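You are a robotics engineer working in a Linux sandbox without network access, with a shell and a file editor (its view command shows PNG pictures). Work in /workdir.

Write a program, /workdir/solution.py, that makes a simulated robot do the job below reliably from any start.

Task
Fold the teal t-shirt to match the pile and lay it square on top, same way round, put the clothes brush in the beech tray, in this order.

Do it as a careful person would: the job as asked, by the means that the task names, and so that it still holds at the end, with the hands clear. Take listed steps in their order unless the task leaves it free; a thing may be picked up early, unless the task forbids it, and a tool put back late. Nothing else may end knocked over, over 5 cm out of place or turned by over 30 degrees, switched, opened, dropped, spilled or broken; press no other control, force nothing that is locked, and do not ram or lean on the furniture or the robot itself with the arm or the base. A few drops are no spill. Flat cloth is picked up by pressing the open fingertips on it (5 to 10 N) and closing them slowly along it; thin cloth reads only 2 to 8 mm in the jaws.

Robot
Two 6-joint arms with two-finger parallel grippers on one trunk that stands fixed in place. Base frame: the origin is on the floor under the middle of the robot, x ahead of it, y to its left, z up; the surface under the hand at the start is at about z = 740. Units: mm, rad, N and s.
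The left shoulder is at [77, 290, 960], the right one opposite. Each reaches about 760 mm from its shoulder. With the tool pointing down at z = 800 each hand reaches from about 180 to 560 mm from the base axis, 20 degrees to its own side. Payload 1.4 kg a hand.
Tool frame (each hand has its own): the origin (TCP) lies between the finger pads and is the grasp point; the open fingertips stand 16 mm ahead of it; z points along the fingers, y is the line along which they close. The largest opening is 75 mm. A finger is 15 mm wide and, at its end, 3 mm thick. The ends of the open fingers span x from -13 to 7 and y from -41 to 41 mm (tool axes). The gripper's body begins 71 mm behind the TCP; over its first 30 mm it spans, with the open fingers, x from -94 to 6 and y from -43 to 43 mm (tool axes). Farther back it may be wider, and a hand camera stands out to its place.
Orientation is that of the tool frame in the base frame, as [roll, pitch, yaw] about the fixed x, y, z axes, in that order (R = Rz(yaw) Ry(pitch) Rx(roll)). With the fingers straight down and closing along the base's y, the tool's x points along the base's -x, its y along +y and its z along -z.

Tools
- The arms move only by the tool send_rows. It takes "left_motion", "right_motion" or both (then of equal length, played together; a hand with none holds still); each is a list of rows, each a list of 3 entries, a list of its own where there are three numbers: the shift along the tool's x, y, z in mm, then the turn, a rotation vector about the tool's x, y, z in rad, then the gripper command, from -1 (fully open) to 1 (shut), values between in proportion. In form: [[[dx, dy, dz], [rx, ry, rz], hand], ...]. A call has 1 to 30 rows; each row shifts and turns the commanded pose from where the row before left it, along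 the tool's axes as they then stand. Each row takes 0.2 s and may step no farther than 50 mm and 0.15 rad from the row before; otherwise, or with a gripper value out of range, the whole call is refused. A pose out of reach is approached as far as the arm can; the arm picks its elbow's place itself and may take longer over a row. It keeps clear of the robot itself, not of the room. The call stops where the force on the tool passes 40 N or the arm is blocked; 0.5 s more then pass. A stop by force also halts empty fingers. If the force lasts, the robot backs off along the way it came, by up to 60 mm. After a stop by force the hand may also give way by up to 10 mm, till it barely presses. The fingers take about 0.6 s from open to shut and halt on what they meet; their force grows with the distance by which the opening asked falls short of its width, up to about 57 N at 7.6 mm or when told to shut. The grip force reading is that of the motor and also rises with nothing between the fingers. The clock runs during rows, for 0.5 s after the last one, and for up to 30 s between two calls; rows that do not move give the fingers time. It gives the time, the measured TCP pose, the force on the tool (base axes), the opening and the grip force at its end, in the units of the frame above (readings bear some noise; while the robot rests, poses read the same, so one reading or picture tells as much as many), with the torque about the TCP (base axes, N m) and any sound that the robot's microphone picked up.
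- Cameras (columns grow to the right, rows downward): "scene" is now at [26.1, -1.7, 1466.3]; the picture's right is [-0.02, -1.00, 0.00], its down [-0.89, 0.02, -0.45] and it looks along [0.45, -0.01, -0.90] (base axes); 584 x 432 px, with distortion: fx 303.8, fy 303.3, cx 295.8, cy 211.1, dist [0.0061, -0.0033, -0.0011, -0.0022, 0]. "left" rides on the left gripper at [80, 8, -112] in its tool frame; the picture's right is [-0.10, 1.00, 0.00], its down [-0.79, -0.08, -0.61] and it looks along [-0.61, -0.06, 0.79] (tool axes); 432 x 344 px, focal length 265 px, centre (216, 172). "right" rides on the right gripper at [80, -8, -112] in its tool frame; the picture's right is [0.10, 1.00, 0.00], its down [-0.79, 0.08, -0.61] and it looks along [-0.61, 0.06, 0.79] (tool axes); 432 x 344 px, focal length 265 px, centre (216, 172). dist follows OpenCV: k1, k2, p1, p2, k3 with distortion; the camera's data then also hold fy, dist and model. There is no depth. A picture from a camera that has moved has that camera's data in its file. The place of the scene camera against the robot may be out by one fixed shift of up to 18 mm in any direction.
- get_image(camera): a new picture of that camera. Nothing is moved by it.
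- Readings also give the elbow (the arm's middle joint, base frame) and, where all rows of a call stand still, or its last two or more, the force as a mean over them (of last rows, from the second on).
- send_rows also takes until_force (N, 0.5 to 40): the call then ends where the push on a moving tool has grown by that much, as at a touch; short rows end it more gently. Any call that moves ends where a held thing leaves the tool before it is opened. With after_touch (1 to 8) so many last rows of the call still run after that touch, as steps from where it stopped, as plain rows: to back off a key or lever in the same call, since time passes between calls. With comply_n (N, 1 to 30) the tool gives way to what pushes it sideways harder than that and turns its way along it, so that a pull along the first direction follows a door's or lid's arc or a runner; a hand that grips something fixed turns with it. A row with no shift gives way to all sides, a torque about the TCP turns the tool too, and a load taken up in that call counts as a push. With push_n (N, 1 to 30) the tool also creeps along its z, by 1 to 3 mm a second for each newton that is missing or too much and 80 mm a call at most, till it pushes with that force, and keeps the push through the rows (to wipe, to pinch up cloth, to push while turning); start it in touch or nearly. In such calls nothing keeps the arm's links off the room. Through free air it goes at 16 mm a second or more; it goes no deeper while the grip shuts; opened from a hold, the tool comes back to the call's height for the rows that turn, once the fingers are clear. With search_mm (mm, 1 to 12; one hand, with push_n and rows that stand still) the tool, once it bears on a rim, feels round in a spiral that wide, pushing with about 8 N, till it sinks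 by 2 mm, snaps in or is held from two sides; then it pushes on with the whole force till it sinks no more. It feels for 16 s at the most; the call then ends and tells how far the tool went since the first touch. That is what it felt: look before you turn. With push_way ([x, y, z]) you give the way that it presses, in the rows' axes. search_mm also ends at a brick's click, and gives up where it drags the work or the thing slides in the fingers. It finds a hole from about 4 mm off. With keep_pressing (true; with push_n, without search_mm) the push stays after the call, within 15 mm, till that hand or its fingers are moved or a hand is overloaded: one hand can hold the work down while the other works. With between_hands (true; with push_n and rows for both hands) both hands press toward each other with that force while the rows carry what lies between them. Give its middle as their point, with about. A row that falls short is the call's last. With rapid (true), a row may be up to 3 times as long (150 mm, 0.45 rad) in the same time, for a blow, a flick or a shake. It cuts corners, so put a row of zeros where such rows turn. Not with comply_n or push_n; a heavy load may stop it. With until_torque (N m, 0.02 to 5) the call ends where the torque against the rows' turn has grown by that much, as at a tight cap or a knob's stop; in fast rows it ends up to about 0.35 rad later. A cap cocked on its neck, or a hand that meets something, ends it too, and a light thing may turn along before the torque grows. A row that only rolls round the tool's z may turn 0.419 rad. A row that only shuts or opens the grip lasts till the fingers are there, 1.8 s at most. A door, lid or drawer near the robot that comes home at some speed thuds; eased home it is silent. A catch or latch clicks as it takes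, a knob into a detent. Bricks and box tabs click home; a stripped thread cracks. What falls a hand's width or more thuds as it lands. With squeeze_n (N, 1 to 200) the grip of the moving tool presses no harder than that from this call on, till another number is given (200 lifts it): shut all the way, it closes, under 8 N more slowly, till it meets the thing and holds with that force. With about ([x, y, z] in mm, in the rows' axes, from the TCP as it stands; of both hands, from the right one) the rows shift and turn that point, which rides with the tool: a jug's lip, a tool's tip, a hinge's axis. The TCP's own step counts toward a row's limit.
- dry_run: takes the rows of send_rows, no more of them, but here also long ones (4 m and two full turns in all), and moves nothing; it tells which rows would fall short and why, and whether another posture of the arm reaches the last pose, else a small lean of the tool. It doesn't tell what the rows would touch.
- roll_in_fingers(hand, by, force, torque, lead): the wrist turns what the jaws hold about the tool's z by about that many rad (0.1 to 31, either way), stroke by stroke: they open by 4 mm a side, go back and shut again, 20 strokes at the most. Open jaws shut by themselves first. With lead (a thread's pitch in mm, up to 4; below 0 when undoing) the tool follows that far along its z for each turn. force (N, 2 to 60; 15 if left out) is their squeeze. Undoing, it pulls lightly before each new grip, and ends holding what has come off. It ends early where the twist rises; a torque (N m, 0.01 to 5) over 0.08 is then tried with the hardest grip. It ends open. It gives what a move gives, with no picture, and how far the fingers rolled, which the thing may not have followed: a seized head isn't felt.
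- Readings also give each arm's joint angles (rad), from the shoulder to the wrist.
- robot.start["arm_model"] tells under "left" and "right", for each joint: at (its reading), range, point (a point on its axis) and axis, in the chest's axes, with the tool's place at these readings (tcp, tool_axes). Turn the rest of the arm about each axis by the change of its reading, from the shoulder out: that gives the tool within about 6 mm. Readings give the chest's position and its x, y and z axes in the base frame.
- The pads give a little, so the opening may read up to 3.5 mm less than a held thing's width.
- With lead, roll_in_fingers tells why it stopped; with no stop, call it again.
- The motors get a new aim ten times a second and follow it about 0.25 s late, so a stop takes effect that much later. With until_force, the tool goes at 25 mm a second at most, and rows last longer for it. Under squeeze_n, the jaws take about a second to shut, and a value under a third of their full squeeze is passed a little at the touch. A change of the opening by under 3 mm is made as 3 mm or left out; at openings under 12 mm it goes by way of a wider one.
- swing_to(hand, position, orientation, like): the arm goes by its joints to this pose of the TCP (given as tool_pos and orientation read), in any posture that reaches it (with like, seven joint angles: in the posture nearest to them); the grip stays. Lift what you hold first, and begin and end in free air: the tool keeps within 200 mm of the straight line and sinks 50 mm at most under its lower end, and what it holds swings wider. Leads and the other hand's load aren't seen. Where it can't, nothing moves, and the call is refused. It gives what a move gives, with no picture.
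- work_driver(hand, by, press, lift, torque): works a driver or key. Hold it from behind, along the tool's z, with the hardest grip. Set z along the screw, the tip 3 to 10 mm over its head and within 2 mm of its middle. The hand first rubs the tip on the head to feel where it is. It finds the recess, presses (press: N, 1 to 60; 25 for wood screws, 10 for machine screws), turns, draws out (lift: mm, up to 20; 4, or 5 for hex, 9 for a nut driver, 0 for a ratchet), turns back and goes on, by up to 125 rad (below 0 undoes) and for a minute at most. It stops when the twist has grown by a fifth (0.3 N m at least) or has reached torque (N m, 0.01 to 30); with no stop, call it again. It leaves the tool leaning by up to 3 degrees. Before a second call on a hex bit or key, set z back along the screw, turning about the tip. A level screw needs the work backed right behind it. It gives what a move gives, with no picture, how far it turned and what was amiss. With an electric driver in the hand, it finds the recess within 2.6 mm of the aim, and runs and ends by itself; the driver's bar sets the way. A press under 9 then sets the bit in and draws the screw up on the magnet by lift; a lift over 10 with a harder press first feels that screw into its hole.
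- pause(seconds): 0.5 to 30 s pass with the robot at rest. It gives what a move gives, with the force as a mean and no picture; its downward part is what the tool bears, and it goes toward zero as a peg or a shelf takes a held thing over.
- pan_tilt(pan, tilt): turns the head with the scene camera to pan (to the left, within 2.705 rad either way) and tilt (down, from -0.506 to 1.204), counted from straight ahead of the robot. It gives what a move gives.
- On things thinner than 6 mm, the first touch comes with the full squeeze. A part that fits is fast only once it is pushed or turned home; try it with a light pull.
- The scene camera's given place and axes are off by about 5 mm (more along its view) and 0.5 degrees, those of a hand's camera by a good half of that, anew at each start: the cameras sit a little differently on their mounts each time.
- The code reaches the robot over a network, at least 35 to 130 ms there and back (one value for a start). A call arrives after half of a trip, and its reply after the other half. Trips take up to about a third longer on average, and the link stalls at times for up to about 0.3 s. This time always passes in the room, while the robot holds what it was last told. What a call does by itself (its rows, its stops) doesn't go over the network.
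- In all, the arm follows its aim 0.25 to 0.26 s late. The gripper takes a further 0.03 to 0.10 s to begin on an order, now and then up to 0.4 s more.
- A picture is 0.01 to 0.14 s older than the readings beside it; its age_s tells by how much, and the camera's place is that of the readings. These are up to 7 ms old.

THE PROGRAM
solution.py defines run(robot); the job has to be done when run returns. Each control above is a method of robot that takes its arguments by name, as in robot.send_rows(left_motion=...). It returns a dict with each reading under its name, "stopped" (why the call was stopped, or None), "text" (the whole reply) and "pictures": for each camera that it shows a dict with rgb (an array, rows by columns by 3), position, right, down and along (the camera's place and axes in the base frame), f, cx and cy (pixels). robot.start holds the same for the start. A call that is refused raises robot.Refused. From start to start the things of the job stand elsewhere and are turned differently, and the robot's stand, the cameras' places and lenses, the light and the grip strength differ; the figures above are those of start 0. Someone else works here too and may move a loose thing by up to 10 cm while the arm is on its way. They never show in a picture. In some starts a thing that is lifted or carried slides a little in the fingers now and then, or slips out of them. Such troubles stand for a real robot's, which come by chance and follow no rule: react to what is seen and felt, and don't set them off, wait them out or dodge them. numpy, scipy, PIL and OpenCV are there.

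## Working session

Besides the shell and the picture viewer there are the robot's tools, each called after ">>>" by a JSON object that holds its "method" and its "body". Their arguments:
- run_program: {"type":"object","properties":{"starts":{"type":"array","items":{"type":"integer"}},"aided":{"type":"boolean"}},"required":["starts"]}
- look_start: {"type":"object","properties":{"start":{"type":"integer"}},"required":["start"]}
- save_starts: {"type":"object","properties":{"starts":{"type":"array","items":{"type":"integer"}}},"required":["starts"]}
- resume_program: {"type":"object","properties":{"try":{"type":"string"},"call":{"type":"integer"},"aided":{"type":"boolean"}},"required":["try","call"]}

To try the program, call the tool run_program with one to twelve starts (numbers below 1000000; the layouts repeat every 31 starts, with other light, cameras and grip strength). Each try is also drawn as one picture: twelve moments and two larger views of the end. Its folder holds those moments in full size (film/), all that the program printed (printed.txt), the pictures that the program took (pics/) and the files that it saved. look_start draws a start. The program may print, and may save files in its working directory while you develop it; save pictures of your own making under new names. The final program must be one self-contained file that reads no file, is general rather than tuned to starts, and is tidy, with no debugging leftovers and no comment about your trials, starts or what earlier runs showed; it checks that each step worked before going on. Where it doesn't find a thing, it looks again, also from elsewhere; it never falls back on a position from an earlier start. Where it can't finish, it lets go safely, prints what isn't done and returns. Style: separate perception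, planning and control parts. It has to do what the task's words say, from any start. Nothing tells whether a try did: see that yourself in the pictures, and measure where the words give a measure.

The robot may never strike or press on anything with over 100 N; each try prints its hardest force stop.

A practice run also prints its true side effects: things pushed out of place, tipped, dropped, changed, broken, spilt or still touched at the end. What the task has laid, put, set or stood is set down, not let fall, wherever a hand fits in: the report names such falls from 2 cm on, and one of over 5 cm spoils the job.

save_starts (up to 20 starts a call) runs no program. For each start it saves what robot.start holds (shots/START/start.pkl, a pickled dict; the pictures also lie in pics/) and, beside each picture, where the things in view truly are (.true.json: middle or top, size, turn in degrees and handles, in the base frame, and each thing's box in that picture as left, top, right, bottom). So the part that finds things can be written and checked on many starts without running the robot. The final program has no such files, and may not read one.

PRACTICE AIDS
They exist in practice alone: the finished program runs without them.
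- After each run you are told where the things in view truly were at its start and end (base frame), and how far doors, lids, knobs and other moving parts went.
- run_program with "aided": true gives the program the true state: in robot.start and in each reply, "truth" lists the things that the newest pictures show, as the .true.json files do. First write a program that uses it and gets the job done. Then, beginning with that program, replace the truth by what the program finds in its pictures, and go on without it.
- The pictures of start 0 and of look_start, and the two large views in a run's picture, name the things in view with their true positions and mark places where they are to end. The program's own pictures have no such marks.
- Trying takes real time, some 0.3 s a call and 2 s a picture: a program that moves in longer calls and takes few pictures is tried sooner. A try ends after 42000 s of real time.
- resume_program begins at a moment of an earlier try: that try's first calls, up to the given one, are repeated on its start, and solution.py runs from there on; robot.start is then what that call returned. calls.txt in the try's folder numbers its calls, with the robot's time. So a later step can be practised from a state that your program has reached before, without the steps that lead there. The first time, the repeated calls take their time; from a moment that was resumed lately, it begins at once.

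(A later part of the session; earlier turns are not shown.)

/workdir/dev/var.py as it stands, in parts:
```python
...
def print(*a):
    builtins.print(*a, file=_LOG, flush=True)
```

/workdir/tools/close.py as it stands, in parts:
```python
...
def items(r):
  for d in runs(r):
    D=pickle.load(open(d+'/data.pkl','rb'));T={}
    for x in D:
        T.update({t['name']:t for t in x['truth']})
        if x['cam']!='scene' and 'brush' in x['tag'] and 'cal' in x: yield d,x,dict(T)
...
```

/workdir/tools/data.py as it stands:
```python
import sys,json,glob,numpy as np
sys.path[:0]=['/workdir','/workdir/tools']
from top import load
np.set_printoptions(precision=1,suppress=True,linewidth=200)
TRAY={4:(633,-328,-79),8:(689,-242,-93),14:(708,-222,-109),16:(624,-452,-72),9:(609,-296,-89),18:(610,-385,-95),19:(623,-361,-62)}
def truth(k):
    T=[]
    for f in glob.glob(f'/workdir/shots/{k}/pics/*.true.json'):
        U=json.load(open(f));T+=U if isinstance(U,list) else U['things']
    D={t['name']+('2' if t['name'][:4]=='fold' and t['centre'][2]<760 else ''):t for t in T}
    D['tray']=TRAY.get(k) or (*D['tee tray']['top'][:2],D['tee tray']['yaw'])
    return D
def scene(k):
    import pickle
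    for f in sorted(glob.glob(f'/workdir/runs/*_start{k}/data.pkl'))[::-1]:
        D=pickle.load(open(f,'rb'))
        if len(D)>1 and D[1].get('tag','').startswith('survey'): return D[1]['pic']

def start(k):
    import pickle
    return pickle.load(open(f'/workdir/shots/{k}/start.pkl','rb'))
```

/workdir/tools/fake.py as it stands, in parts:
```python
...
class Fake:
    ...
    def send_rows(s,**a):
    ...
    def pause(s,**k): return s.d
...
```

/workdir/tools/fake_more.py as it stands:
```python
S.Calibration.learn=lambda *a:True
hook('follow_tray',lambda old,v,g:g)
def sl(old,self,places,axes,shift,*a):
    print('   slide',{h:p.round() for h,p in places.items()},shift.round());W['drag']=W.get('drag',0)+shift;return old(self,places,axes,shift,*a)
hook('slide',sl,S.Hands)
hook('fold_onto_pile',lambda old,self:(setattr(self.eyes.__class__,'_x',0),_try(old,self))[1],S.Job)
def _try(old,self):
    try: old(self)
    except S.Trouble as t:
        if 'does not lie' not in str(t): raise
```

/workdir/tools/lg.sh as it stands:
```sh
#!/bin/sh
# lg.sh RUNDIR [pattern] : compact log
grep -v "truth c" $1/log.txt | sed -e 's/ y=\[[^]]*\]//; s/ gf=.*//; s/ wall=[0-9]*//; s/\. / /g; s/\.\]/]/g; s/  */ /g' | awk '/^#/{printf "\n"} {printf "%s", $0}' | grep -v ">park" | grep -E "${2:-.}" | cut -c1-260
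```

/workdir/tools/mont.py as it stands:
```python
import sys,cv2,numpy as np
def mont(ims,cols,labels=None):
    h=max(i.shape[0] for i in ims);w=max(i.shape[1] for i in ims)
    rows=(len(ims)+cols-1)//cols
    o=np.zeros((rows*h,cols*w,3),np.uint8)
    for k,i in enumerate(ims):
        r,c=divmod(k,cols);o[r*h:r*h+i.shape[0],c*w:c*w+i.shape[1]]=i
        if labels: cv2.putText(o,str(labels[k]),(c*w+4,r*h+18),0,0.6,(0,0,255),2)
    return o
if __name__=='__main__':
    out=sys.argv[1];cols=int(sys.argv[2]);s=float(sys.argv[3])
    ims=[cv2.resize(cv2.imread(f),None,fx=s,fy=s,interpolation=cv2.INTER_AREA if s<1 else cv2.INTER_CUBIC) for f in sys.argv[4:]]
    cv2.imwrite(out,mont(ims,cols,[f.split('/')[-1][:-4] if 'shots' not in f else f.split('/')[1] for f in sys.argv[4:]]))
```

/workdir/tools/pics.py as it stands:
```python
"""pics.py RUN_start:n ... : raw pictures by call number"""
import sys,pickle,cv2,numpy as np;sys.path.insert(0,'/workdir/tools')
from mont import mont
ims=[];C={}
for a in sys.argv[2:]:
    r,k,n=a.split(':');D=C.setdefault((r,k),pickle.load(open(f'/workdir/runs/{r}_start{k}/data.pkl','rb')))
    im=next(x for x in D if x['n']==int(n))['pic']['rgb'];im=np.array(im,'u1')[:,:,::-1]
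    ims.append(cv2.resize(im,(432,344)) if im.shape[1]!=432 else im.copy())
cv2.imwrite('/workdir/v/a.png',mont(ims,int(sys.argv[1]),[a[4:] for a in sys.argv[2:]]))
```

>>> {"method": "run_program", "body": {"starts": [218,280,283,284,288,291,292,297], "aided": true}}

```text
start 218: the program ran to its end; ended at 289 s after 141 calls; force stops 1, the hardest at 40 N; side effects: none; picture: runs/057_start218/film.png
truly, at the start (base frame, mm): teal t-shirt middle [438.0, 56.0, 747.0], its own corners (two of the hem, then the upper outer ends) [[274.0, 217.0, 742.0], [256.0, -67.0, 742.0], [472.0, -183.0, 742.0], [550.0, 281.0, 742.0]], the middle of its top edge [627.0, 27.0, 746.0], 67% lying open; clothes brush middle [266.0, 273.0, 756.0], turned -1.0 degrees; tee tray top [575.0, -381.0, 745.0], turned -78.0 degrees; folded teal t-shirt middle [311.0, -351.0, 771.0], turned -85.0 degrees; folded teal t-shirt middle [312.0, -344.0, 750.0], turned -88.0 degrees; beech tray middle [575.0, -381.0, 752.0], turned -78.0 degrees
truly, at the end (base frame, mm): teal t-shirt middle [332.0, -332.0, 792.0], its own corners (two of the hem, then the upper outer ends) [[440.0, -316.0, 789.0], [438.0, -411.0, 789.0], [377.0, -273.0, 791.0], [384.0, -382.0, 799.0]], the middle of its top edge [454.0, -326.0, 785.0], 28% lying open; clothes brush middle [580.0, -391.0, 761.0], turned 13.0 degrees; tee tray top [575.0, -381.0, 745.0], turned -78.0 degrees; folded teal t-shirt middle [343.0, -336.0, 771.0], turned -91.0 degrees; folded teal t-shirt middle [347.0, -331.0, 750.0], turned -89.0 degrees; wheel knob middle [420.0, 530.0, 749.0], turned -90.0 degrees; yellow slider middle [422.0, 602.0, 757.0], turned -102.0 degrees; beech tray middle [575.0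, -381.0, 752.0], turned -78.0 degrees

start 280: the program ran to its end; ended at 283 s after 140 calls; force stops 0; side effects: none; picture: runs/057_start280/film.png
truly, at the start (base frame, mm): teal t-shirt middle [438.0, 56.0, 747.0], its own corners (two of the hem, then the upper outer ends) [[274.0, 217.0, 742.0], [256.0, -67.0, 742.0], [472.0, -183.0, 742.0], [550.0, 281.0, 742.0]], the middle of its top edge [627.0, 27.0, 746.0], 67% lying open; clothes brush middle [266.0, 273.0, 756.0], turned -1.0 degrees; tee tray top [575.0, -381.0, 745.0], turned -78.0 degrees; folded teal t-shirt middle [311.0, -351.0, 771.0], turned -85.0 degrees; folded teal t-shirt middle [312.0, -344.0, 750.0], turned -88.0 degrees; beech tray middle [575.0, -381.0, 752.0], turned -78.0 degrees
truly, at the end (base frame, mm): teal t-shirt middle [319.0, -345.0, 793.0], its own corners (two of the hem, then the upper outer ends) [[431.0, -320.0, 789.0], [428.0, -410.0, 789.0], [368.0, -298.0, 791.0], [376.0, -388.0, 794.0]], the middle of its top edge [436.0, -332.0, 789.0], 28% lying open; clothes brush middle [577.0, -385.0, 761.0], turned 13.0 degrees; tee tray top [575.0, -381.0, 745.0], turned -78.0 degrees; folded teal t-shirt middle [339.0, -341.0, 750.0], turned -87.0 degrees; wheel knob middle [420.0, 530.0, 749.0], turned -90.0 degrees; beech tray middle [575.0, -381.0, 752.0], turned -78.0 degrees; yellow slider middle [422.0, 602.0, 757.0], turned -102.0 degrees

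start 283: the program ran to its end; ended at 111 s after 56 calls; force stops 0; side effects: none; picture: runs/057_start283/film.png
truly, at the start (base frame, mm): teal t-shirt middle [450.0, 96.0, 747.0], its own corners (two of the hem, then the upper outer ends) [[286.0, 257.0, 742.0], [268.0, -27.0, 742.0], [484.0, -143.0, 742.0], [562.0, 321.0, 742.0]], the middle of its top edge [639.0, 68.0, 746.0], 67% lying open; clothes brush middle [423.0, 406.0, 756.0], turned -74.0 degrees; tee tray top [633.0, -328.0, 745.0], turned -79.0 degrees; folded teal t-shirt middle [359.0, -341.0, 771.0], turned -90.0 degrees; folded teal t-shirt middle [356.0, -338.0, 750.0], turned -92.0 degrees
truly, at the end (base frame, mm): teal t-shirt middle [446.0, 128.0, 750.0], its own corners (two of the hem, then the upper outer ends) [[196.0, 149.0, 752.0], [274.0, -45.0, 742.0], [594.0, -60.0, 742.0], [532.0, 260.0, 741.0]], the middle of its top edge [630.0, 229.0, 742.0], 58% lying open; clothes brush middle [287.0, 538.0, 756.0], turned -11.0 degrees; tee tray top [633.0, -328.0, 745.0], turned -79.0 degrees; folded teal t-shirt middle [359.0, -341.0, 771.0], turned -90.0 degrees; folded teal t-shirt middle [356.0, -338.0, 750.0], turned -92.0 degrees
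Stopped: an arm could not follow its way.
Not done: fold the t-shirt and lay it on the pile.
Not done: put the clothes brush in the tray.

start 284: the program ran to its end; ended at 284 s after 143 calls; force stops 0; side effects: none; picture: runs/057_start284/film.png
truly, at the start (base frame, mm): teal t-shirt middle [434.0, 87.0, 747.0], its own corners (two of the hem, then the upper outer ends) [[271.0, 248.0, 742.0], [252.0, -36.0, 742.0], [468.0, -152.0, 743.0], [546.0, 312.0, 743.0]], the middle of its top edge [623.0, 59.0, 746.0], 67% lying open; clothes brush middle [455.0, 420.0, 756.0], turned 103.0 degrees; tee tray top [617.0, -216.0, 745.0], turned -110.0 degrees; folded teal t-shirt middle [360.0, -311.0, 771.0], turned -89.0 degrees; folded teal t-shirt middle [358.0, -308.0, 750.0], turned -91.0 degrees; beech tray middle [617.0, -216.0, 752.0], turned -110.0 degrees; wheel knob middle [470.0, 580.0, 749.0], turned -90.0 degrees
truly, at the end (base frame, mm): teal t-shirt middle [361.0, -314.0, 793.0], its own corners (two of the hem, then the upper outer ends) [[469.0, -290.0, 788.0], [464.0, -382.0, 790.0], [423.0, -284.0, 791.0], [421.0, -354.0, 793.0]], the middle of its top edge [480.0, -309.0, 783.0], 29% lying open; clothes brush middle [623.0, -211.0, 761.0], turned 162.0 degrees; tee tray top [617.0, -216.0, 745.0], turned -110.0 degrees; folded teal t-shirt middle [382.0, -308.0, 750.0], turned -89.0 degrees; wheel knob middle [470.0, 580.0, 749.0], turned -90.0 degrees

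start 288: the program ran to its end; ended at 291 s after 147 calls; force stops 0; side effects: none; picture: runs/057_start288/film.png
truly, at the start (base frame, mm): teal t-shirt middle [384.0, -13.0, 747.0], its own corners (two of the hem, then the upper outer ends) [[220.0, 148.0, 742.0], [202.0, -136.0, 742.0], [418.0, -252.0, 743.0], [496.0, 212.0, 743.0]], the middle of its top edge [573.0, -41.0, 746.0], 67% lying open; clothes brush middle [549.0, 315.0, 756.0], turned 99.0 degrees; folded teal t-shirt middle [312.0, -393.0, 771.0], turned -84.0 degrees; folded teal t-shirt middle [312.0, -386.0, 750.0], turned -86.0 degrees; wheel knob middle [420.0, 480.0, 749.0], turned -90.0 degrees; yellow slider middle [422.0, 552.0, 757.0], turned -102.0 degrees; red slider middle [422.0, 635.0, 757.0], turned -82.0 degrees; beech tray middle [609.0, -296.0, 752.0], turned -89.0 degrees; stop peg middle [495.0, 580.0, 755.0], turned -90.0 degrees; blue slider middle [422.0, 718.0, 757.0], turned -85.0 degrees; treat wheel middle [520.0, 680.0, 749.0], turned -90.0 degrees
truly, at the end (base frame, mm): teal t-shirt middle [321.0, -387.0, 793.0], its own corners (two of the hem, then the upper outer ends) [[423.0, -349.0, 788.0], [432.0, -434.0, 790.0], [378.0, -331.0, 791.0], [377.0, -439.0, 797.0]], the middle of its top edge [442.0, -373.0, 783.0], 27% lying open; clothes brush middle [610.0, -303.0, 761.0], turned 1.0 degrees; tee tray top [609.0, -296.0, 745.0], turned -89.0 degrees; folded teal t-shirt middle [331.0, -386.0, 771.0], turned -86.0 degrees; folded teal t-shirt middle [351.0, -379.0, 750.0], turned -84.0 degrees; wheel knob middle [420.0, 480.0, 749.0], turned -90.0 degrees; yellow slider middle [422.0, 552.0, 757.0], turned -102.0 degrees

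start 291: the program ran to its end; ended at 292 s after 149 calls; force stops 0; side effects: none; picture: runs/057_start291/film.png
truly, at the start (base frame, mm): teal t-shirt middle [434.0, 37.0, 747.0], its own corners (two of the hem, then the upper outer ends) [[270.0, 198.0, 742.0], [252.0, -86.0, 742.0], [468.0, -202.0, 743.0], [546.0, 262.0, 743.0]], the middle of its top edge [623.0, 9.0, 746.0], 67% lying open; clothes brush middle [429.0, 329.0, 756.0], turned 33.0 degrees; wheel knob middle [470.0, 530.0, 749.0], turned -90.0 degrees; yellow slider middle [472.0, 602.0, 757.0], turned -102.0 degrees; folded teal t-shirt middle [361.0, -416.0, 771.0], turned -89.0 degrees; red slider middle [472.0, 685.0, 757.0], turned -82.0 degrees; folded teal t-shirt middle [358.0, -412.0, 750.0], turned -91.0 degrees; stop peg middle [545.0, 630.0, 755.0], turned -90.0 degrees; blue slider middle [472.0, 768.0, 757.0], turned -85.0 degrees; beech tray middle [625.0, -296.0, 752.0], turned -76.0 degrees
truly, at the end (base frame, mm): teal t-shirt middle [361.0, -418.0, 792.0], its own corners (two of the hem, then the upper outer ends) [[462.0, -370.0, 790.0], [477.0, -500.0, 791.0], [403.0, -388.0, 789.0], [420.0, -473.0, 792.0]], the middle of its top edge [486.0, -417.0, 783.0], 30% lying open; clothes brush middle [628.0, -291.0, 761.0], turned -168.0 degrees; tee tray top [625.0, -296.0, 745.0], turned -76.0 degrees; folded teal t-shirt middle [380.0, -411.0, 750.0], turned -88.0 degrees; wheel knob middle [470.0, 530.0, 749.0], turned -90.0 degrees

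start 292: the program ran to its end; ended at 272 s after 136 calls; force stops 0; side effects: none; picture: runs/057_start292/film.png
truly, at the start (base frame, mm): teal t-shirt middle [429.0, 52.0, 747.0], its own corners (two of the hem, then the upper outer ends) [[267.0, 215.0, 742.0], [246.0, -69.0, 742.0], [461.0, -188.0, 742.0], [543.0, 277.0, 742.0]], the middle of its top edge [618.0, 22.0, 746.0], 67% lying open; clothes brush middle [400.0, 425.0, 756.0], turned -41.0 degrees; wheel knob middle [470.0, 530.0, 749.0], turned -90.0 degrees; folded teal t-shirt middle [361.0, -343.0, 771.0], turned -87.0 degrees; yellow slider middle [472.0, 602.0, 757.0], turned -102.0 degrees; folded teal t-shirt middle [360.0, -338.0, 750.0], turned -90.0 degrees; red slider middle [472.0, 685.0, 757.0], turned -82.0 degrees; stop peg middle [545.0, 630.0, 755.0], turned -90.0 degrees; blue slider middle [472.0, 768.0, 757.0], turned -85.0 degrees
truly, at the end (base frame, mm): teal t-shirt middle [358.0, -343.0, 793.0], its own corners (two of the hem, then the upper outer ends) [[459.0, -310.0, 790.0], [468.0, -419.0, 788.0], [398.0, -280.0, 791.0], [420.0, -384.0, 794.0]], the middle of its top edge [484.0, -330.0, 782.0], 29% lying open; clothes brush middle [659.0, -302.0, 761.0], turned -23.0 degrees; tee tray top [651.0, -310.0, 745.0], turned -110.0 degrees; folded teal t-shirt middle [366.0, -341.0, 771.0], turned -86.0 degrees; folded teal t-shirt middle [376.0, -334.0, 750.0], turned -85.0 degrees; wheel knob middle [470.0, 530.0, 749.0], turned -90.0 degrees

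start 297: the program ran to its end; ended at 489 s after 247 calls; force stops 0; side effects: none; picture: runs/057_start297/film.png
truly, at the start (base frame, mm): teal t-shirt middle [384.0, -13.0, 747.0], its own corners (two of the hem, then the upper outer ends) [[220.0, 148.0, 742.0], [202.0, -136.0, 742.0], [418.0, -252.0, 743.0], [496.0, 212.0, 743.0]], the middle of its top edge [573.0, -41.0, 746.0], 67% lying open; clothes brush middle [454.0, 258.0, 756.0], turned 87.0 degrees; folded teal t-shirt middle [305.0, -397.0, 771.0], turned -89.0 degrees; folded teal t-shirt middle [302.0, -393.0, 750.0], turned -92.0 degrees
truly, at the end (base frame, mm): teal t-shirt middle [300.0, -397.0, 794.0], its own corners (two of the hem, then the upper outer ends) [[401.0, -362.0, 791.0], [417.0, -477.0, 791.0], [330.0, -332.0, 791.0], [344.0, -453.0, 795.0]], the middle of its top edge [421.0, -404.0, 784.0], 27% lying open; clothes brush middle [393.0, 1.0, 756.0], turned 96.0 degrees; tee tray top [610.0, -385.0, 745.0], turned -95.0 degrees; folded teal t-shirt middle [311.0, -395.0, 771.0], turned -89.0 degrees; folded teal t-shirt middle [315.0, -392.0, 750.0], turned -89.0 degrees; wheel knob middle [420.0, 480.0, 749.0], turned -90.0 degrees; yellow slider middle [422.0, 552.0, 757.0], turned -102.0 degrees; stop peg middle [495.0, 580.0, 755.0], turned -90.0 degrees
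Stopped: the brush does not lie in the tray.
Not done: put the clothes brush in the tray.
```

```bash
cd /workdir && sh tools/lg.sh runs/057_start283 | tail -12 | cut -c1-400; grep -n -B3 -A3 TEXT runs/057_start283/log.txt | cut -c1-500
```

```text
#42 survey>shift_brush>let_go t=67.0  l tip=[286 531 821] err=[-1 1 0] rot=0 z=[-0 0 -1] F=[ 1 -1 -1] op=57.5
#44 pic scene survey truth folded [359.0, -341.0, 771.0] 0.0 truth folded [356.0, -338.0, 750.0] -2.0 NOTE find_brush Box(np.array([288., 538]), 78.2, (118, 43)) SEEN brush Box(np.array([288., 538]), 78.2, (118, 43)) SEEN t-shirt ndarray
#45 fold_sides>take_cloth>pinch t=75.5  r tip=[293 162 762] err=[1 4 4] rot=8 z=[-0.12 0.08 -0.99] F=[2 4 0] op=42.8
#46 fold_sides>take_cloth>pinch t=79.4  r tip=[289 154 746] err=[-2 -0 4] rot=9 z=[-0.14 0.05 -0.99] F=[4 5 5] op=3.4 PINCH right [291 157] 3.4
#47 pic right fold_sides>take_cloth
#48 fold_sides t=82.2  r tip=[334 130 789] err=[ 1 -1 -1] rot=1 z=[ 0.11 0.55 -0.82] F=[ 2 2 -2] op=3.4
#49 fold_sides>take_cloth>pinch t=85.9  l tip=[639 143 763] err=[ 2 -0 5] rot=1 z=[ 0.45 -0.01 -0.89] F=[-1 -0 1] op=38.4
#50 fold_sides>take_cloth>pinch t=90.3  l tip=[643 140 748] err=[ 8 -3 6] rot=3 z=[ 0.45 -0.02 -0.89] F=[-5 0 8] op=12.9 TEXT ['left hand out of reach, approached as far as the arm can: row 12 (row 12: the arm would meet the other arm; short by 3.0 mm and 0.0 
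#51 pic left fold_sides>take_cloth
#52 fold_sides>carry_cloth t=93.5  l tip=[609 253 891] err=[ 202 -180 -251] rot=44 z=[ 0.33 0.03 -0.94] F=[-0 -0 -1] op=2.7 r tip=[312 -15 939] err=[ 9 -11 -200] rot=61 z=[ 0.29 0.17 -0.94] F=[ 0 1 -2] op=3.4 TEXT ["left hand out of reach, approached as far as
#53 give_up>set_down t=104.0  l tip=[609 253 823] err=[ -0 -0 -68] rot=1 z=[ 0.35 0.03 -0.94] F=[4 0 1] op=2.7 r tip=[215 140 816] err=[ -97 155 -123] rot=3 z=[ 0.33 0.16 -0.93] F=[-1 -3 0] op=3.4 TEXT ['right hand out of reach, approached as far as the arm ca
#54 give_up>set_down>let_go t=107.0  l tip=[596 255 940] err=[-3 2 58] rot=6 z=[ 0.59 -0.03 -0.8 ] F=[ 3 -0 -1] op=59.5 r tip=[206 136 869] err=[ 1 1 -6] rot=7 z=[-0.11 0.16 -0.98] F=[ 0 1 -1] op=59.5
108-    l tip=[639. 143. 763.] err=[ 2. -0.  5.] rot=1 z=[ 0.45 -0.01 -0.89] y=[ 0.01  1.   -0.01] F=[-1. -0.  1.] op=38.4 gf=0
109-#50 fold_sides>take_cloth>pinch t=90.3 wall=236 
110-    l tip=[643. 140. 748.] err=[ 8. -3.  6.] rot=3 z=[ 0.45 -0.02 -0.89] y=[ 0.01  1.   -0.02] F=[-5.  0.  8.] op=12.9 gf=1
111:   TEXT ['left hand out of reach, approached as far as the arm can: row 12 (row 12: the arm would meet the other arm; short by 3.0 mm and 0.0 rad)']
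112-   PINCH left [630. 143.] 12.9
113-#51 pic left fold_sides>take_cloth
114-#52 fold_sides>carry_cloth t=93.5 wall=279 
115-    l tip=[609. 253. 891.] err=[ 202. -180. -251.] rot=44 z=[ 0.33  0.03 -0.94] y=[-0.58  0.79 -0.18] F=[-0. -0. -1.] op=2.7 gf=23
116-    r tip=[312. -15. 939.] err=[   9.  -11. -200.] rot=61 z=[ 0.29  0.17 -0.94] y=[-0.69  0.72 -0.08] F=[ 0.  1. -2.] op=3.4 gf=14
117:   TEXT ["left hand out of reach, approached as far as the arm can: row 11 (row 11: the arm can't take that pose from this posture; short by 9.0 mm and 0.035 rad)"]
118-#53 give_up>set_down t=104.0 wall=401 
119-    l tip=[609. 253. 823.] err=[ -0.  -0. -68.] rot=1 z=[ 0.35  0.03 -0.94] y=[-0.59  0.79 -0.19] F=[4. 0. 1.] op=2.7 gf=22
120-    r tip=[215. 140. 816.] err=[ -97.  155. -123.] rot=3 z=[ 0.33  0.16 -0.93] y=[-0.7   0.71 -0.12] F=[-1. -3.  0.] op=3.4 gf=14
121:   TEXT ['right hand out of reach, approached as far as the arm can: row 13 (row 13: the arm would meet the other arm; short by 19.0 mm and 0.0 rad)']
122-#54 give_up>set_down>let_go t=107.0 wall=423 
123-    l tip=[596. 255. 940.] err=[-3.  2. 58.] rot=6 z=[ 0.59 -0.03 -0.8 ] y=[-0.51  0.76 -0.4 ] F=[ 3. -0. -1.] op=59.5 gf=0
124-    r tip=[206. 136. 869.] err=[ 1.  1. -6.] rot=7 z=[-0.11  0.16 -0.98] y=[-0.65  0.73  0.19] F=[ 0.  1. -1.] op=59.5 gf=0
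```

```bash
cd /workdir && sh tools/lg.sh runs/057_start297 | grep put_brush | head -36 | cut -c1-230;  grep -n -B3 -A3 TEXT runs/057_start218/log.txt | cut -c1-400
```

```text
#117 put_brush_in_tray>shift_brush>grasp_brush t=244.0  l tip=[281 530 822] err=[1 0 0] rot=1 z=[ 0 0 -1] F=[-1 -1 -0] op=74.6
#118 pic left put_brush_in_tray>shift_brush>grasp_brush NOTE find_brush Box(np.array([281., 530]), 80.2, (118, 43))
#119 put_brush_in_tray>shift_brush>grasp_brush>lower t=246.6  l tip=[279 530 751] err=[-2 -0 -1] rot=0 z=[-0 0 -1] F=[-1 -0 2] op=74.6
#120 put_brush_in_tray>shift_brush>grasp_brush t=248.8  l tip=[279 529 751] err=[-2 -0 -1] rot=0 z=[-0 0 -1] F=[-0 -1 1] op=39.4
#121 put_brush_in_tray>shift_brush t=251.2  l tip=[311 380 764] err=[-1 -1 -2] rot=0 z=[-0 -0 -1] F=[ 0 1 -1] op=39.4
#122 put_brush_in_tray>shift_brush t=253.7  l tip=[355 191 764] err=[-2 0 -2] rot=0 z=[-0.01 0 -1 ] F=[-2 -0 -1] op=39.4
#123 put_brush_in_tray>shift_brush t=256.2  l tip=[399 3 764] err=[-1 3 -2] rot=0 z=[-0 0 -1] F=[-5 4 -1] op=39.4
#124 put_brush_in_tray>shift_brush>lower t=257.3  l tip=[400 1 752] err=[-0 1 1] rot=0 z=[-0 0 -1] F=[-0 1 3] op=39.4
#125 put_brush_in_tray>shift_brush>let_go t=259.5  l tip=[399 2 818] err=[-1 2 -3] rot=0 z=[-0 0 -1] F=[ 4 -1 -2] op=57.4
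#127 pic scene put_brush_in_tray truth folded [311.0, -395.0, 771.0] 1.0 truth folded [315.0, -392.0, 750.0] 1.0 NOTE find_brush Box(np.array([401., 2]), 0.2, (118, 43)) SEEN brush Box(np.array([401., 2]), 0.2, (118, 43)) SEEN tra
#128 put_brush_in_tray>shift_brush>grasp_brush t=266.3  r tip=[401 2 823] err=[-1 -0 1] rot=0 z=[-0 -0 -1] F=[-6 -4 -1] op=75.0
#129 pic right put_brush_in_tray>shift_brush>grasp_brush NOTE find_brush Box(np.array([403., -1]), -0.1, (118, 43))
#130 put_brush_in_tray>shift_brush>grasp_brush>lower t=268.9  r tip=[403 1 752] err=[-0 2 -0] rot=1 z=[ 0 0 -1] F=[-0 2 1] op=75.0
#131 put_brush_in_tray>shift_brush>grasp_brush t=270.9  r tip=[401 -0 749] err=[-2 0 -3] rot=0 z=[-0 -0 -1] F=[-1 0 1] op=39.4
#132 put_brush_in_tray>shift_brush t=273.2  r tip=[ 459 -110 761] err=[-3 -0 -3] rot=1 z=[-0 -0 -1] F=[ 0 -0 -2] op=39.4
#133 put_brush_in_tray>shift_brush t=275.4  r tip=[ 531 -238 787] err=[-3 1 -2] rot=0 z=[-0 -0 -1] F=[-5 -0 -1] op=39.4
#134 put_brush_in_tray>shift_brush t=277.6  r tip=[ 613 -385 788] err=[-3 1 -5] rot=1 z=[ 0.15 -0.02 -0.99] F=[ 2 -1 -1] op=39.4
#135 pic right put_brush_in_tray>shift_brush NOTE follow_tray NoneType
#136 put_brush_in_tray>shift_brush t=279.9  r tip=[ 550 -277 779] err=[ -5 -1 -10] rot=1 z=[-0.02 -0 -1 ] F=[-4 -1 -1] op=39.4
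#137 put_brush_in_tray>shift_brush t=281.9  r tip=[ 480 -146 785] err=[-3 1 -4] rot=0 z=[-0.01 0 -1 ] F=[ 0 -0 -1] op=39.4
#138 put_brush_in_tray>shift_brush t=284.3  r tip=[399 0 788] err=[-2 0 -2] rot=1 z=[-0 0.01 -1 ] F=[-0 -1 -0] op=39.4
#139 put_brush_in_tray>shift_brush>lower t=285.9  r tip=[400 0 749] err=[-1 0 0] rot=0 z=[-0 0.01 -1 ] F=[0 0 2] op=39.4
#140 put_brush_in_tray>shift_brush>let_go t=288.1  r tip=[400 -0 816] err=[-1 -0 -3] rot=0 z=[-0.01 -0 -1 ] F=[ 0 -1 -3] op=57.4
#142 pic scene put_brush_in_tray truth folded [311.0, -395.0, 771.0] 1.0 truth folded [315.0, -392.0, 750.0] 1.0 NOTE find_brush Box(np.array([400., 3]), 0.5, (118, 43)) SEEN brush Box(np.array([400., 3]), 0.5, (118, 43)) SEEN tra
#143 put_brush_in_tray>shift_brush>grasp_brush t=294.7  r tip=[400 1 820] err=[-1 -2 -2] rot=0 z=[-0 -0 -1] F=[-5 -4 -1] op=73.4
#144 pic right put_brush_in_tray>shift_brush>grasp_brush NOTE find_brush Box(np.array([399., 0]), 0.1, (118, 43))
#145 put_brush_in_tray>shift_brush>grasp_brush>lower t=297.3  r tip=[398 1 751] err=[-1 0 -1] rot=0 z=[-0 -0 -1] F=[ 0 -0 1] op=73.4
#146 put_brush_in_tray>shift_brush>grasp_brush t=299.1  r tip=[397 0 748] err=[-1 -0 -4] rot=0 z=[-0 -0 -1] F=[2 1 1] op=39.4
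#147 put_brush_in_tray>shift_brush t=301.3  r tip=[ 459 -113 759] err=[-1 -3 -5] rot=1 z=[ 0 -0 -1] F=[-1 -1 -0] op=39.4
#148 put_brush_in_tray>shift_brush t=303.8  r tip=[ 532 -240 785] err=[-0 -1 -3] rot=1 z=[ 0 -0 -1] F=[5 1 0] op=39.4
#149 put_brush_in_tray>shift_brush t=306.0  r tip=[ 615 -387 787] err=[-1 -1 -5] rot=1 z=[ 0.15 -0.02 -0.99] F=[-9 1 -0] op=39.4
#150 pic right put_brush_in_tray>shift_brush NOTE follow_tray NoneType
#151 put_brush_in_tray>shift_brush t=308.2  r tip=[ 550 -276 776] err=[ -3 -0 -12] rot=1 z=[-0.02 -0 -1 ] F=[ 9 1 -2] op=39.4
#152 put_brush_in_tray>shift_brush t=310.2  r tip=[ 479 -148 784] err=[-2 -1 -5] rot=0 z=[-0.01 0 -1 ] F=[ 4 2 -2] op=39.4
#153 put_brush_in_tray>shift_brush t=312.4  r tip=[396 -0 789] err=[-1 -0 1] rot=1 z=[ 0 0.01 -1 ] F=[-3 -3 0] op=39.4
#154 put_brush_in_tray>shift_brush>lower t=314.1  r tip=[396 -1 748] err=[-2 -1 -0] rot=0 z=[-0 0 -1] F=[-2 -2 4] op=39.4
286-    r tip=[ 299. -183.  744.] err=[ 5. 10.  3.] rot=3 z=[-0.   -0.27 -0.96] y=[-1.    0.02 -0.  ] F=[2. 8. 4.] op=74.9 gf=0
287-#111 return_pile>push_pile t=234.4 wall=1115 stopped in row 4 (right hand): the force on the tool passed its limit at 40 N (the readings are from after the stop); the commanded pose is now the measured one
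288-    r tip=[ 296. -207.  744.] err=[17. 36.  3.] rot=7 z=[ 0.06 -0.22 -0.97] y=[-1.   -0.07 -0.04] F=[-1. -0.  0.] op=74.9 gf=0
289:   TEXT ['stopped in row 4 (right hand): the force on the tool passed its limit at 40 N (the readings are from after the stop); the commanded pose is now the measured one']
290-#112 return_pile>push_pile t=235.9 wall=1125 
291-    r tip=[ 287. -230.  744.] err=[ 8. 12.  3.] rot=3 z=[ 0.04 -0.27 -0.96] y=[-0.99 -0.1  -0.01] F=[0. 8. 6.] op=74.9 gf=0
292-#113 return_pile>push_pile t=237.1 wall=1133 
```

```bash
cd /workdir; grep -h TEXT runs/*/log.txt | sed -e 's/[0-9.]\+/N/g' | cut -c1-330 | sort | uniq -c | sort -rn | head -30; python3 tools/pics.py 3 057:297:135 057:297:150 057:297:127
```

```text
     58    TEXT ['stops so far: N, the hardest at N N']
     56    TEXT ["stopped in row N (right hand): the force on the tool changed by as much as was asked; the commanded pose now lies on the row's line, as far along as the tool got"]
     31    TEXT ['stops so far: N']
     29    TEXT ["right hand out of reach, approached as far as the arm can: row N (row N: the arm would meet the robot's body; short by N mm and N rad)"]
     17    TEXT ['right hand out of reach, approached as far as the arm can: row N (row N: the arm would meet the other arm; short by N mm and N rad)']
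     17    TEXT ['left hand out of reach, approached as far as the arm can: row N (row N: the arm would meet the other arm; short by N mm and N rad)']
     11    TEXT ['right hand out of reach, approached as far as the arm can: row N (row N: joint N at its end (N is at the shoulder); short by N mm and N rad)']
     10    TEXT ['stopped in row N (left hand): the held thing left the tool; the commanded pose is now the measured one']
      9    TEXT ['stops so far: N, the hardest at N N', 'stopped in row N (left hand): the force on the tool passed its limit at N N (the readings are from after the stop); the commanded pose is now the measured one']
      8    TEXT ['left hand out of reach, approached as far as the arm can: row N (row N: the arm would meet the other arm; short by N mm and N rad)', 'right hand out of reach, approached as far as the arm can: row N (row N: the arm would meet the other arm; short by N mm and N rad)']
      7    TEXT ['the right forearm leant on something, up to N N', 'stops so far: N', 'stopped in row N (right hand): the arm was blocked; the commanded pose is now the measured one']
      7    TEXT ['left hand out of reach, approached as far as the arm can: row N (row N: the arm would meet the other arm; short by N mm and N rad)', 'stops so far: N, the hardest at N N']
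      6    TEXT ['the right forearm leant on something, up to N N', 'hardest press of base, trunk or arm so far: N N', 'stops so far: N', 'stopped in row N (right hand): the arm was blocked; the commanded pose is now the measured one']
      6    TEXT ['the right forearm leant on something, up to N N', 'hardest press of base, trunk or arm so far: N N', 'stops so far: N', 'stopped in row N (right hand): the arm was blocked (forearm on something outside); the commanded pose is now the measured one']
      6    TEXT ['right hand out of reach, approached as far as the arm can: row N (row N: the arm would meet the other arm; short by N mm and N rad)', 'stops so far: N, the hardest at N N']
      6    TEXT ['left hand out of reach, approached as far as the arm can: row N (row N: the arm would meet the other arm; short by N mm and N rad)', 'stops so far: N']
      4    TEXT ['stops so far: N', 'stopped in row N (left hand): the arm was blocked (arm near the other arm); the commanded pose is now the measured one']
      4    TEXT ['right hand out of reach, approached as far as the arm can: row N (row N: the arm would meet the other arm; short by N mm and N rad)', 'stops so far: N']
      4    TEXT ['left hand out of reach, approached as far as the arm can: row N (row N: the arm would meet the other arm; short by N mm and N rad)', 'right hand out of reach, approached as far as the arm can: row N (row N: the arm would meet the other arm; short by N mm and N rad)', 'stops so far: N']
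      4    TEXT ["left hand out of reach, approached as far as the arm can: row N (row N: the arm would meet the robot's body; short by N mm and N rad)"]
      3    TEXT ['right hand out of reach, approached as far as the arm can: row N (row N: the arm would meet the other arm; short by N mm and N rad)', 'stops so far: N', 'stopped in row N (left hand): the arm was blocked (arm near the other arm); the commanded pose is now the measured one']
      2    TEXT ['the right forearm leant on something, up to N N', 'stops so far: N, the hardest at N N', 'stopped in row N (right hand): the force on the tool passed its limit at N N (the readings are from after the stop); the commanded pose is now the measured one']
      2    TEXT ['the right forearm leant on something, up to N N', 'stops so far: N', 'stopped in row N (right hand): the arm was blocked (forearm on something outside); the commanded pose is now the measured one']
      2    TEXT ['stops so far: N, the hardest at N N', 'stopped in row N (right hand): the force on the tool passed its limit at N N (the readings are from after the stop); the commanded pose is now the measured one']
      2    TEXT ['stopped in row N (right hand): the held thing left the tool; the commanded pose is now the measured one']
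      2    TEXT ['left hand out of reach, approached as far as the arm can: row N (row N: the arm would meet the other arm; short by N mm and N rad)', 'right hand out of reach, approached as far as the arm can: row N (row N: the arm would meet the other arm; short by N mm and N rad)', 'stops so far: N', 'stopped in row N (left hand): th
      2    TEXT ["stopped in row N (left hand): the force on the tool changed by as much as was asked; the commanded pose now lies on the row's line, as far along as the tool got"]
      1    TEXT ['stopped in row N (right hand): the force on the tool passed its limit at N N (the readings are from after the stop); the commanded pose is now the measured one']
      1    TEXT ["left hand out of reach, approached as far as the arm can: row N (row N: the arm would meet the robot's body; short by N mm and N rad)", 'stops so far: N, the hardest at N N']
      1    TEXT ["left hand out of reach, approached as far as the arm can: row N (row N: the arm can't take that pose from this posture; short by N mm and N rad)"]
```

View /workdir/v/a.png

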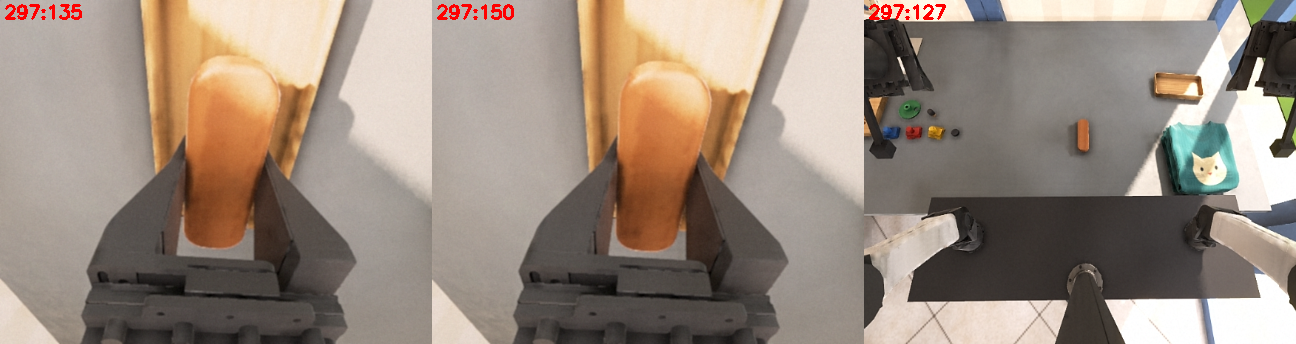

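```bash
cd /workdir && grep -l TEXT runs/04[2-9]*/log.txt runs/05*/log.txt | while read f; do echo $f; grep -B3 TEXT $f | grep -E "^#|TEXT" | cut -c1-220; done; ls shots | wc -l; ls shots | tr '\n' ' '; cat tools/fake.py | head -80
```

```text
runs/042_start14/log.txt
#99 return_pile>push_pile t=206.7 wall=2287 
   TEXT ["right hand out of reach, approached as far as the arm can: row 3 (row 3: the arm would meet the robot's body; short by 4.0 mm and 0.017 rad)"]
#100 return_pile>push_pile t=207.5 wall=2304 
   TEXT ["right hand out of reach, approached as far as the arm can: row 1 (row 1: the arm would meet the robot's body; short by 7.0 mm and 0.017 rad)"]
runs/042_start16/log.txt
#39 survey>shift_brush t=56.3 wall=49 stopped in row 9 (left hand): the held thing left the tool; the commanded pose is now the measured one
   TEXT ['stopped in row 9 (left hand): the held thing left the tool; the commanded pose is now the measured one']
runs/047_start40/log.txt
#84 fetch_pile t=149.6 wall=1059 stopped in row 4 (left hand): the held thing left the tool; the commanded pose is now the measured one
   TEXT ['stopped in row 4 (left hand): the held thing left the tool; the commanded pose is now the measured one']
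#86 fetch_pile t=153.6 wall=1096 stopped in row 5 (left hand): the held thing left the tool; the commanded pose is now the measured one
   TEXT ['stopped in row 5 (left hand): the held thing left the tool; the commanded pose is now the measured one']
#123 return_pile>push_pile t=247.3 wall=3258 
   TEXT ["right hand out of reach, approached as far as the arm can: row 4 (row 4: the arm would meet the robot's body; short by 3.0 mm and 0.017 rad)"]
#127 return_pile>push_pile t=259.1 wall=3524 
   TEXT ["right hand out of reach, approached as far as the arm can: row 21 (row 21: the arm would meet the robot's body; short by 21.0 mm and 0.0 rad)"]
#128 return_pile>push_pile>feel_table t=259.9 wall=3541 
   TEXT ["right hand out of reach, approached as far as the arm can: row 1 (row 1: the arm would meet the robot's body; short by 5.0 mm and 0.0 rad)"]
#132 return_pile>push_pile t=270.8 wall=3762 
   TEXT ["right hand out of reach, approached as far as the arm can: row 21 (row 21: the arm would meet the robot's body; short by 18.0 mm and 0.0 rad)"]
#133 return_pile>push_pile>feel_table t=271.5 wall=3777 
   TEXT ["right hand out of reach, approached as far as the arm can: row 1 (row 1: the arm would meet the robot's body; short by 5.0 mm and 0.0 rad)"]
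runs/047_start41/log.txt
#103 return_pile>push_pile t=228.5 wall=2949 
   TEXT ["right hand out of reach, approached as far as the arm can: row 5 (row 5: the arm would meet the robot's body; short by 9.0 mm and 0.017 rad)"]
#104 return_pile>push_pile t=229.3 wall=2951 
   TEXT ["right hand out of reach, approached as far as the arm can: row 1 (row 1: the arm would meet the robot's body; short by 7.0 mm and 0.052 rad)"]
#105 return_pile>push_pile t=230.1 wall=2952 
   TEXT ["right hand out of reach, approached as far as the arm can: row 1 (row 1: the arm would meet the robot's body; short by 12.0 mm and 0.017 rad)"]
runs/047_start5/log.txt
#72 fetch_pile t=138.8 wall=993 stopped in row 1 (left hand): the held thing left the tool; the commanded pose is now the measured one
   TEXT ['stopped in row 1 (left hand): the held thing left the tool; the commanded pose is now the measured one']
runs/053_start233/log.txt
#39 survey>shift_brush t=57.7 wall=45 stopped in row 9 (left hand): the held thing left the tool; the commanded pose is now the measured one
   TEXT ['stopped in row 9 (left hand): the held thing left the tool; the commanded pose is now the measured one']
runs/056_start233/log.txt
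#39 survey>shift_brush t=57.4 wall=46 stopped in row 9 (left hand): the held thing left the tool; the commanded pose is now the measured one
   TEXT ['stopped in row 9 (left hand): the held thing left the tool; the commanded pose is now the measured one']
runs/057_start218/log.txt
#111 return_pile>push_pile t=234.4 wall=1115 stopped in row 4 (right hand): the force on the tool passed its limit at 40 N (the readings are from after the stop); the commanded pose is now the measured one
   TEXT ['stopped in row 4 (right hand): the force on the tool passed its limit at 40 N (the readings are from after the stop); the commanded pose is now the measured one']
runs/057_start283/log.txt
#50 fold_sides>take_cloth>pinch t=90.3 wall=236 
   TEXT ['left hand out of reach, approached as far as the arm can: row 12 (row 12: the arm would meet the other arm; short by 3.0 mm and 0.0 rad)']
#52 fold_sides>carry_cloth t=93.5 wall=279 
   TEXT ["left hand out of reach, approached as far as the arm can: row 11 (row 11: the arm can't take that pose from this posture; short by 9.0 mm and 0.035 rad)"]
#53 give_up>set_down t=104.0 wall=401 
   TEXT ['right hand out of reach, approached as far as the arm can: row 13 (row 13: the arm would meet the other arm; short by 19.0 mm and 0.0 rad)']
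runs/057_start291/log.txt
#132 put_brush_in_tray>shift_brush t=265.2 wall=1191 stopped in row 6 (right hand): the held thing left the tool; the commanded pose is now the measured one
   TEXT ['stopped in row 6 (right hand): the held thing left the tool; the commanded pose is now the measured one']
31
0 1 10 11 12 124 13 14 15 155 16 17 18 186 19 2 217 248 279 3 31 310 341 4 5 6 62 7 8 9 93 """Runs solution.py on a kinematic stand-in, to catch slips of the pen and poses out of reach."""
import sys,pickle,numpy as np,importlib.util,time
sys.path.insert(0,'/workdir/tools')
import data
from scipy.spatial.transform import Rotation as Rot
import solution as S
def margin(a): return min((516.2-a.stretch)/100,2.059-a.lift,3.054-a.bend,1.536-abs(a.nod),1.536-abs(a.sway),2.059-abs(a.roll))
class Fake:
    class Refused(Exception):pass
    def __init__(s,k):
        s.start=data.start(k);s.d=dict(s.start);s.p=data.scene(k)
    def send_rows(s,**a):
        s.d=dict(s.d);A={}
        n=len(a.get('left_motion',a.get('right_motion')))
        for h in('left','right'):
            p=np.array(s.d[h+'_tool_pos']);R=Rot.from_euler('xyz',s.d[h+'_orientation']).as_matrix()
            if h+'_motion' not in a: A[h]=[S.Arm(h,p+R@S.FINGERTIP,R)]*n;continue
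            rows=a[h+'_motion'];assert len(rows)<=30
            A[h]=[]
            for d,r,g in rows:
                assert np.linalg.norm(d)<=50 and np.linalg.norm(r)<=.15 and abs(g)<=1,(d,r,g)
                p=p+R@d;R=R@Rot.from_rotvec(r).as_matrix();A[h].append(S.Arm(h,p+R@S.FINGERTIP,R))
            w=min(A[h],key=margin)
            if margin(w)<0: print('   !! OUT OF REACH',S._where(),h,round(margin(w),2),w.tip.round(),np.round([w.stretch,w.bend,w.nod,w.sway,w.roll],2).tolist())
            w=max(A[h],key=lambda a:a.strain(700)[6:].max());b=w.strain(700)[6:].max()*120
            if b>6 and w.tip[2]>735: print('   !! PLATE',S._where(),h,round(b),w.tip.round())
            y=min((a.spheres()[0][:,1]-a.spheres()[1]).min() for a in A[h])
            if y<s.wall+8: print('   !! WALL',S._where(),round(y-s.wall))
            s.d[h+'_tool_pos']=p;s.d[h+'_orientation']=Rot.from_matrix(R).as_euler('xyz');s.d[h+'_opening']=max(38 if 'brush' in S._where() else 3,(1-g)*37.5);s.d[h+'_grasp_force']=57*(g>.99)
        g=[l.gaps_to(r).min() for l,r in zip(A['left'],A['right'])];i=int(np.argmin(g))
        if g[i]<15: print('   !! GAP',S._where(),round(g[i]),A['left'][i].tip.round(),A['right'][i].tip.round())
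        s.d['time_s']=round(s.d['time_s']+.2*n+.6,1)
        return s.d
    def get_image(s,camera): return dict(s.d,pictures={camera:s.p})
    def pan_tilt(s,**k): return s.d
    def pause(s,**k): return s.d
def outline(b):
    c=b.corners();return np.vstack([np.linspace(c[i],c[(i+1)%4],int(S.norm(c[i]-c[(i+1)%4])/1.5)) for i in range(4)])
W={}
def hook(name,f,obj=S):
    old=getattr(obj,name);setattr(obj,name,lambda *a,**k:f(old,*a,**k))
def sb(old,self,hand,brush,goal,*a,**k):
    r=old(self,hand,brush,goal,*a,**k);W['brush']=goal
    if hand=='right': print('   tilt',round(np.degrees(np.arccos(-self.hands.aim[hand][1][2,2]))),'end')
    return r
hook('shift_brush',sb,S.Job)
hook('find_brush',lambda old,v:W.get('brush') or old(v))
hook('wrap_course',lambda old,h,s:(W.update(strip=S.Box(s.point(10,0),s.heading,(482,205))),old(h,s))[1])
hook('find_shirt',lambda old,v,p:outline(W['strip']) if 'strip' in W else old(v,p)+W.get('drag',0))
def pc(old,p,arcs,**k):
    q=p
    for a in arcs:q=S.arc(q,*a)
    W['pile']=q;k['topped'] or print('   arcs end',p.middle.round(),round(p.heading),np.round(arcs).tolist(),q.middle.round(),round(q.heading),q.corners()[2].round());return old(p,arcs,**k)
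hook('push_course',pc)
hook('follow_pile',lambda old,v,g,*a:S.replace(W.pop("pile",g[0]),size=S.PILE.size))
exec(open('/workdir/tools/fake_more.py').read())
if __name__=='__main__':
    for k in sys.argv[1:]:
        W.clear();r=Fake(int(k));r.wall=data.truth(int(k))['folded teal t-shirt']['centre'][1]-278;t=time.time();S.run(r);print('== end',k,r.d['time_s'],'cpu',round(time.time()-t))
```

```bash
cd /workdir && sh tools/lg.sh runs/057_start291 | grep -E "^#1(29|3[0-9])" | cut -c1-250; sh tools/lg.sh runs/057_start218 | grep -E "^#1(0[5-9]|1[0-6])" | cut -c1-200; cat > solution.py <<'E'
def show(tag, r):
    print('==', tag, [k for k in r if not k.startswith(('left_','right_'))])
    print('\n'.join(l for l in r['text'].split('\n') if any(w in l for w in ('time_s','tool_pos','opening','reach','row','stop','pose'))))
def run(robot):
    z=[0,0,0]
    L=[[[0,0,3],z,-1+0.1*i] for i in range(1,17)]
    R=[[[0,40,0],z,-1+0.1*i] for i in range(1,9)]+[[[0,-40,0],z,-1+0.1*i] for i in range(9,17)]
    r=robot.dry_run(left_motion=L,right_motion=R);print({k:v for k,v in r.items() if k not in('pictures','truth')})
    show('a',robot.send_rows(left_motion=L,right_motion=R))
    show('pause',robot.pause(seconds=1))
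    show('b',robot.send_rows(left_motion=[[z,z,0]]*2,right_motion=[[[0,-20,0],z,0]]*2))
    R=[[[-45,0,0],z,-1+0.06*i] for i in range(1,15)]+[[[45,0,0],z,-1+0.06*i] for i in range(15,29)]
    show('c',robot.send_rows(right_motion=R))
    r=robot.dry_run(right_motion=[[z,z,0]]);print({k:v for k,v in r.items() if k not in('pictures','truth')})
    show('d',robot.send_rows(right_motion=[[[20,0,0],z,0]]*2))
E
```

```text
#129 put_brush_in_tray>shift_brush>grasp_brush>lower t=259.4  r tip=[396 -0 752] err=[-1 1 -0] rot=0 z=[-0.02 -0 -1 ] F=[-0 0 1] op=74.9
#130 put_brush_in_tray>shift_brush>grasp_brush t=261.1  r tip=[395 0 752] err=[-2 1 -0] rot=0 z=[-0.03 -0 -1 ] F=[2 0 2] op=39.4
#131 put_brush_in_tray>shift_brush t=263.4  r tip=[457 -81 789] err=[-3 1 -2] rot=1 z=[-0.03 -0.01 -1 ] F=[ 1 2 -1] op=39.4
#132 put_brush_in_tray>shift_brush t=265.2 stopped in row 6 (right hand): the held thing left the tool; the commanded pose is now the measured one r tip=[ 537 -178 791] err=[-2 2 -1] rot=1 z=[ 0.01 -0.01 -1 ] F=[1 1 0] op=0.0 TEXT ['stopped in row 6 
#133 put_brush_in_tray>shift_brush t=266.0  r tip=[ 539 -178 796] err=[1 2 3] rot=0 z=[ 0.01 -0.01 -1 ] F=[-5 -2 -1] op=0.0
#134 put_brush_in_tray>shift_brush>let_go t=268.4  r tip=[ 538 -178 862] err=[ 0 1 -1] rot=0 z=[ 0.07 0 -1 ] F=[9 2 1] op=57.4
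#136 pic scene put_brush_in_tray truth folded [380.0, -411.0, 750.0] 2.0 NOTE find_brush Box(np.array([510., -128]), 45.6, (118, 43)) SEEN brush Box(np.array([510., -128]), 45.6, (118, 43)) SEEN tray Box(np.array([629., -294]), -76.5, (191, 102))
#137 put_brush_in_tray>shift_brush>grasp_brush t=274.8  r tip=[ 511 -127 822] err=[-0 -1 0] rot=0 z=[ 0.02 -0.01 -1 ] F=[-9 -5 -2] op=73.2
#138 pic right put_brush_in_tray>shift_brush>grasp_brush NOTE find_brush Box(np.array([510., -130]), 46.6, (118, 43))
#139 put_brush_in_tray>shift_brush>grasp_brush>lower t=277.2  r tip=[ 506 -130 750] err=[-4 0 -2] rot=0 z=[-0.02 -0.02 -1 ] F=[-8 -3 0] op=73.2
#105 return_pile>push_pile t=224.8  r tip=[343 -83 744] err=[-4 -6 -1] rot=1 z=[ 0.03 -0.32 -0.95] F=[ 2 4 -1] op=74.9
#106 return_pile>push_pile t=226.0  r tip=[ 362 -121 744] err=[-3 -6 -1] rot=1 z=[-0.01 -0.33 -0.95] F=[ 2 3 -0] op=74.9
#107 return_pile>push_pile t=227.7  r tip=[ 379 -177 746] err=[-3 -7 0] rot=1 z=[-0.07 -0.32 -0.95] F=[ 3 3 -2] op=74.9
#108 return_pile>push_pile t=229.0  r tip=[ 389 -157 750] err=[ 4 -0 6] rot=1 z=[-0.03 -0.3 -0.95] F=[-4 -4 2] op=74.9
#109 return_pile>push_pile t=231.7  r tip=[ 300 -169 745] err=[ -9 -11 4] rot=3 z=[-0.07 -0.34 -0.94] F=[-0 1 -1] op=74.9
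#110 return_pile>push_pile t=232.9  r tip=[ 299 -183 744] err=[ 5 10 3] rot=3 z=[-0 -0.27 -0.96] F=[2 8 4] op=74.9
#111 return_pile>push_pile t=234.4 stopped in row 4 (right hand): the force on the tool passed its limit at 40 N (the readings are from after the stop); the commanded pose is now the measured one r ti
#112 return_pile>push_pile t=235.9  r tip=[ 287 -230 744] err=[ 8 12 3] rot=3 z=[ 0.04 -0.27 -0.96] F=[0 8 6] op=74.9
#113 return_pile>push_pile t=237.1  r tip=[ 280 -227 743] err=[2 1 2] rot=0 z=[ 0.02 -0.31 -0.95] F=[-0 -3 1] op=74.9
#114 return_pile>push_pile t=238.7  r tip=[ 279 -205 860] err=[ 2 -2 0] rot=1 z=[ 0.02 -0.32 -0.95] F=[ 0 -1 -2] op=74.9
#116 pic scene return_pile>push_pile>see_pile truth folded [343.0, -336.0, 771.0] -1.0 truth folded [347.0, -331.0, 750.0] 1.0 SEEN pile Box(np.array([337., -336]), 2.4, (234, 204)) NOTE find_brush Bo
```

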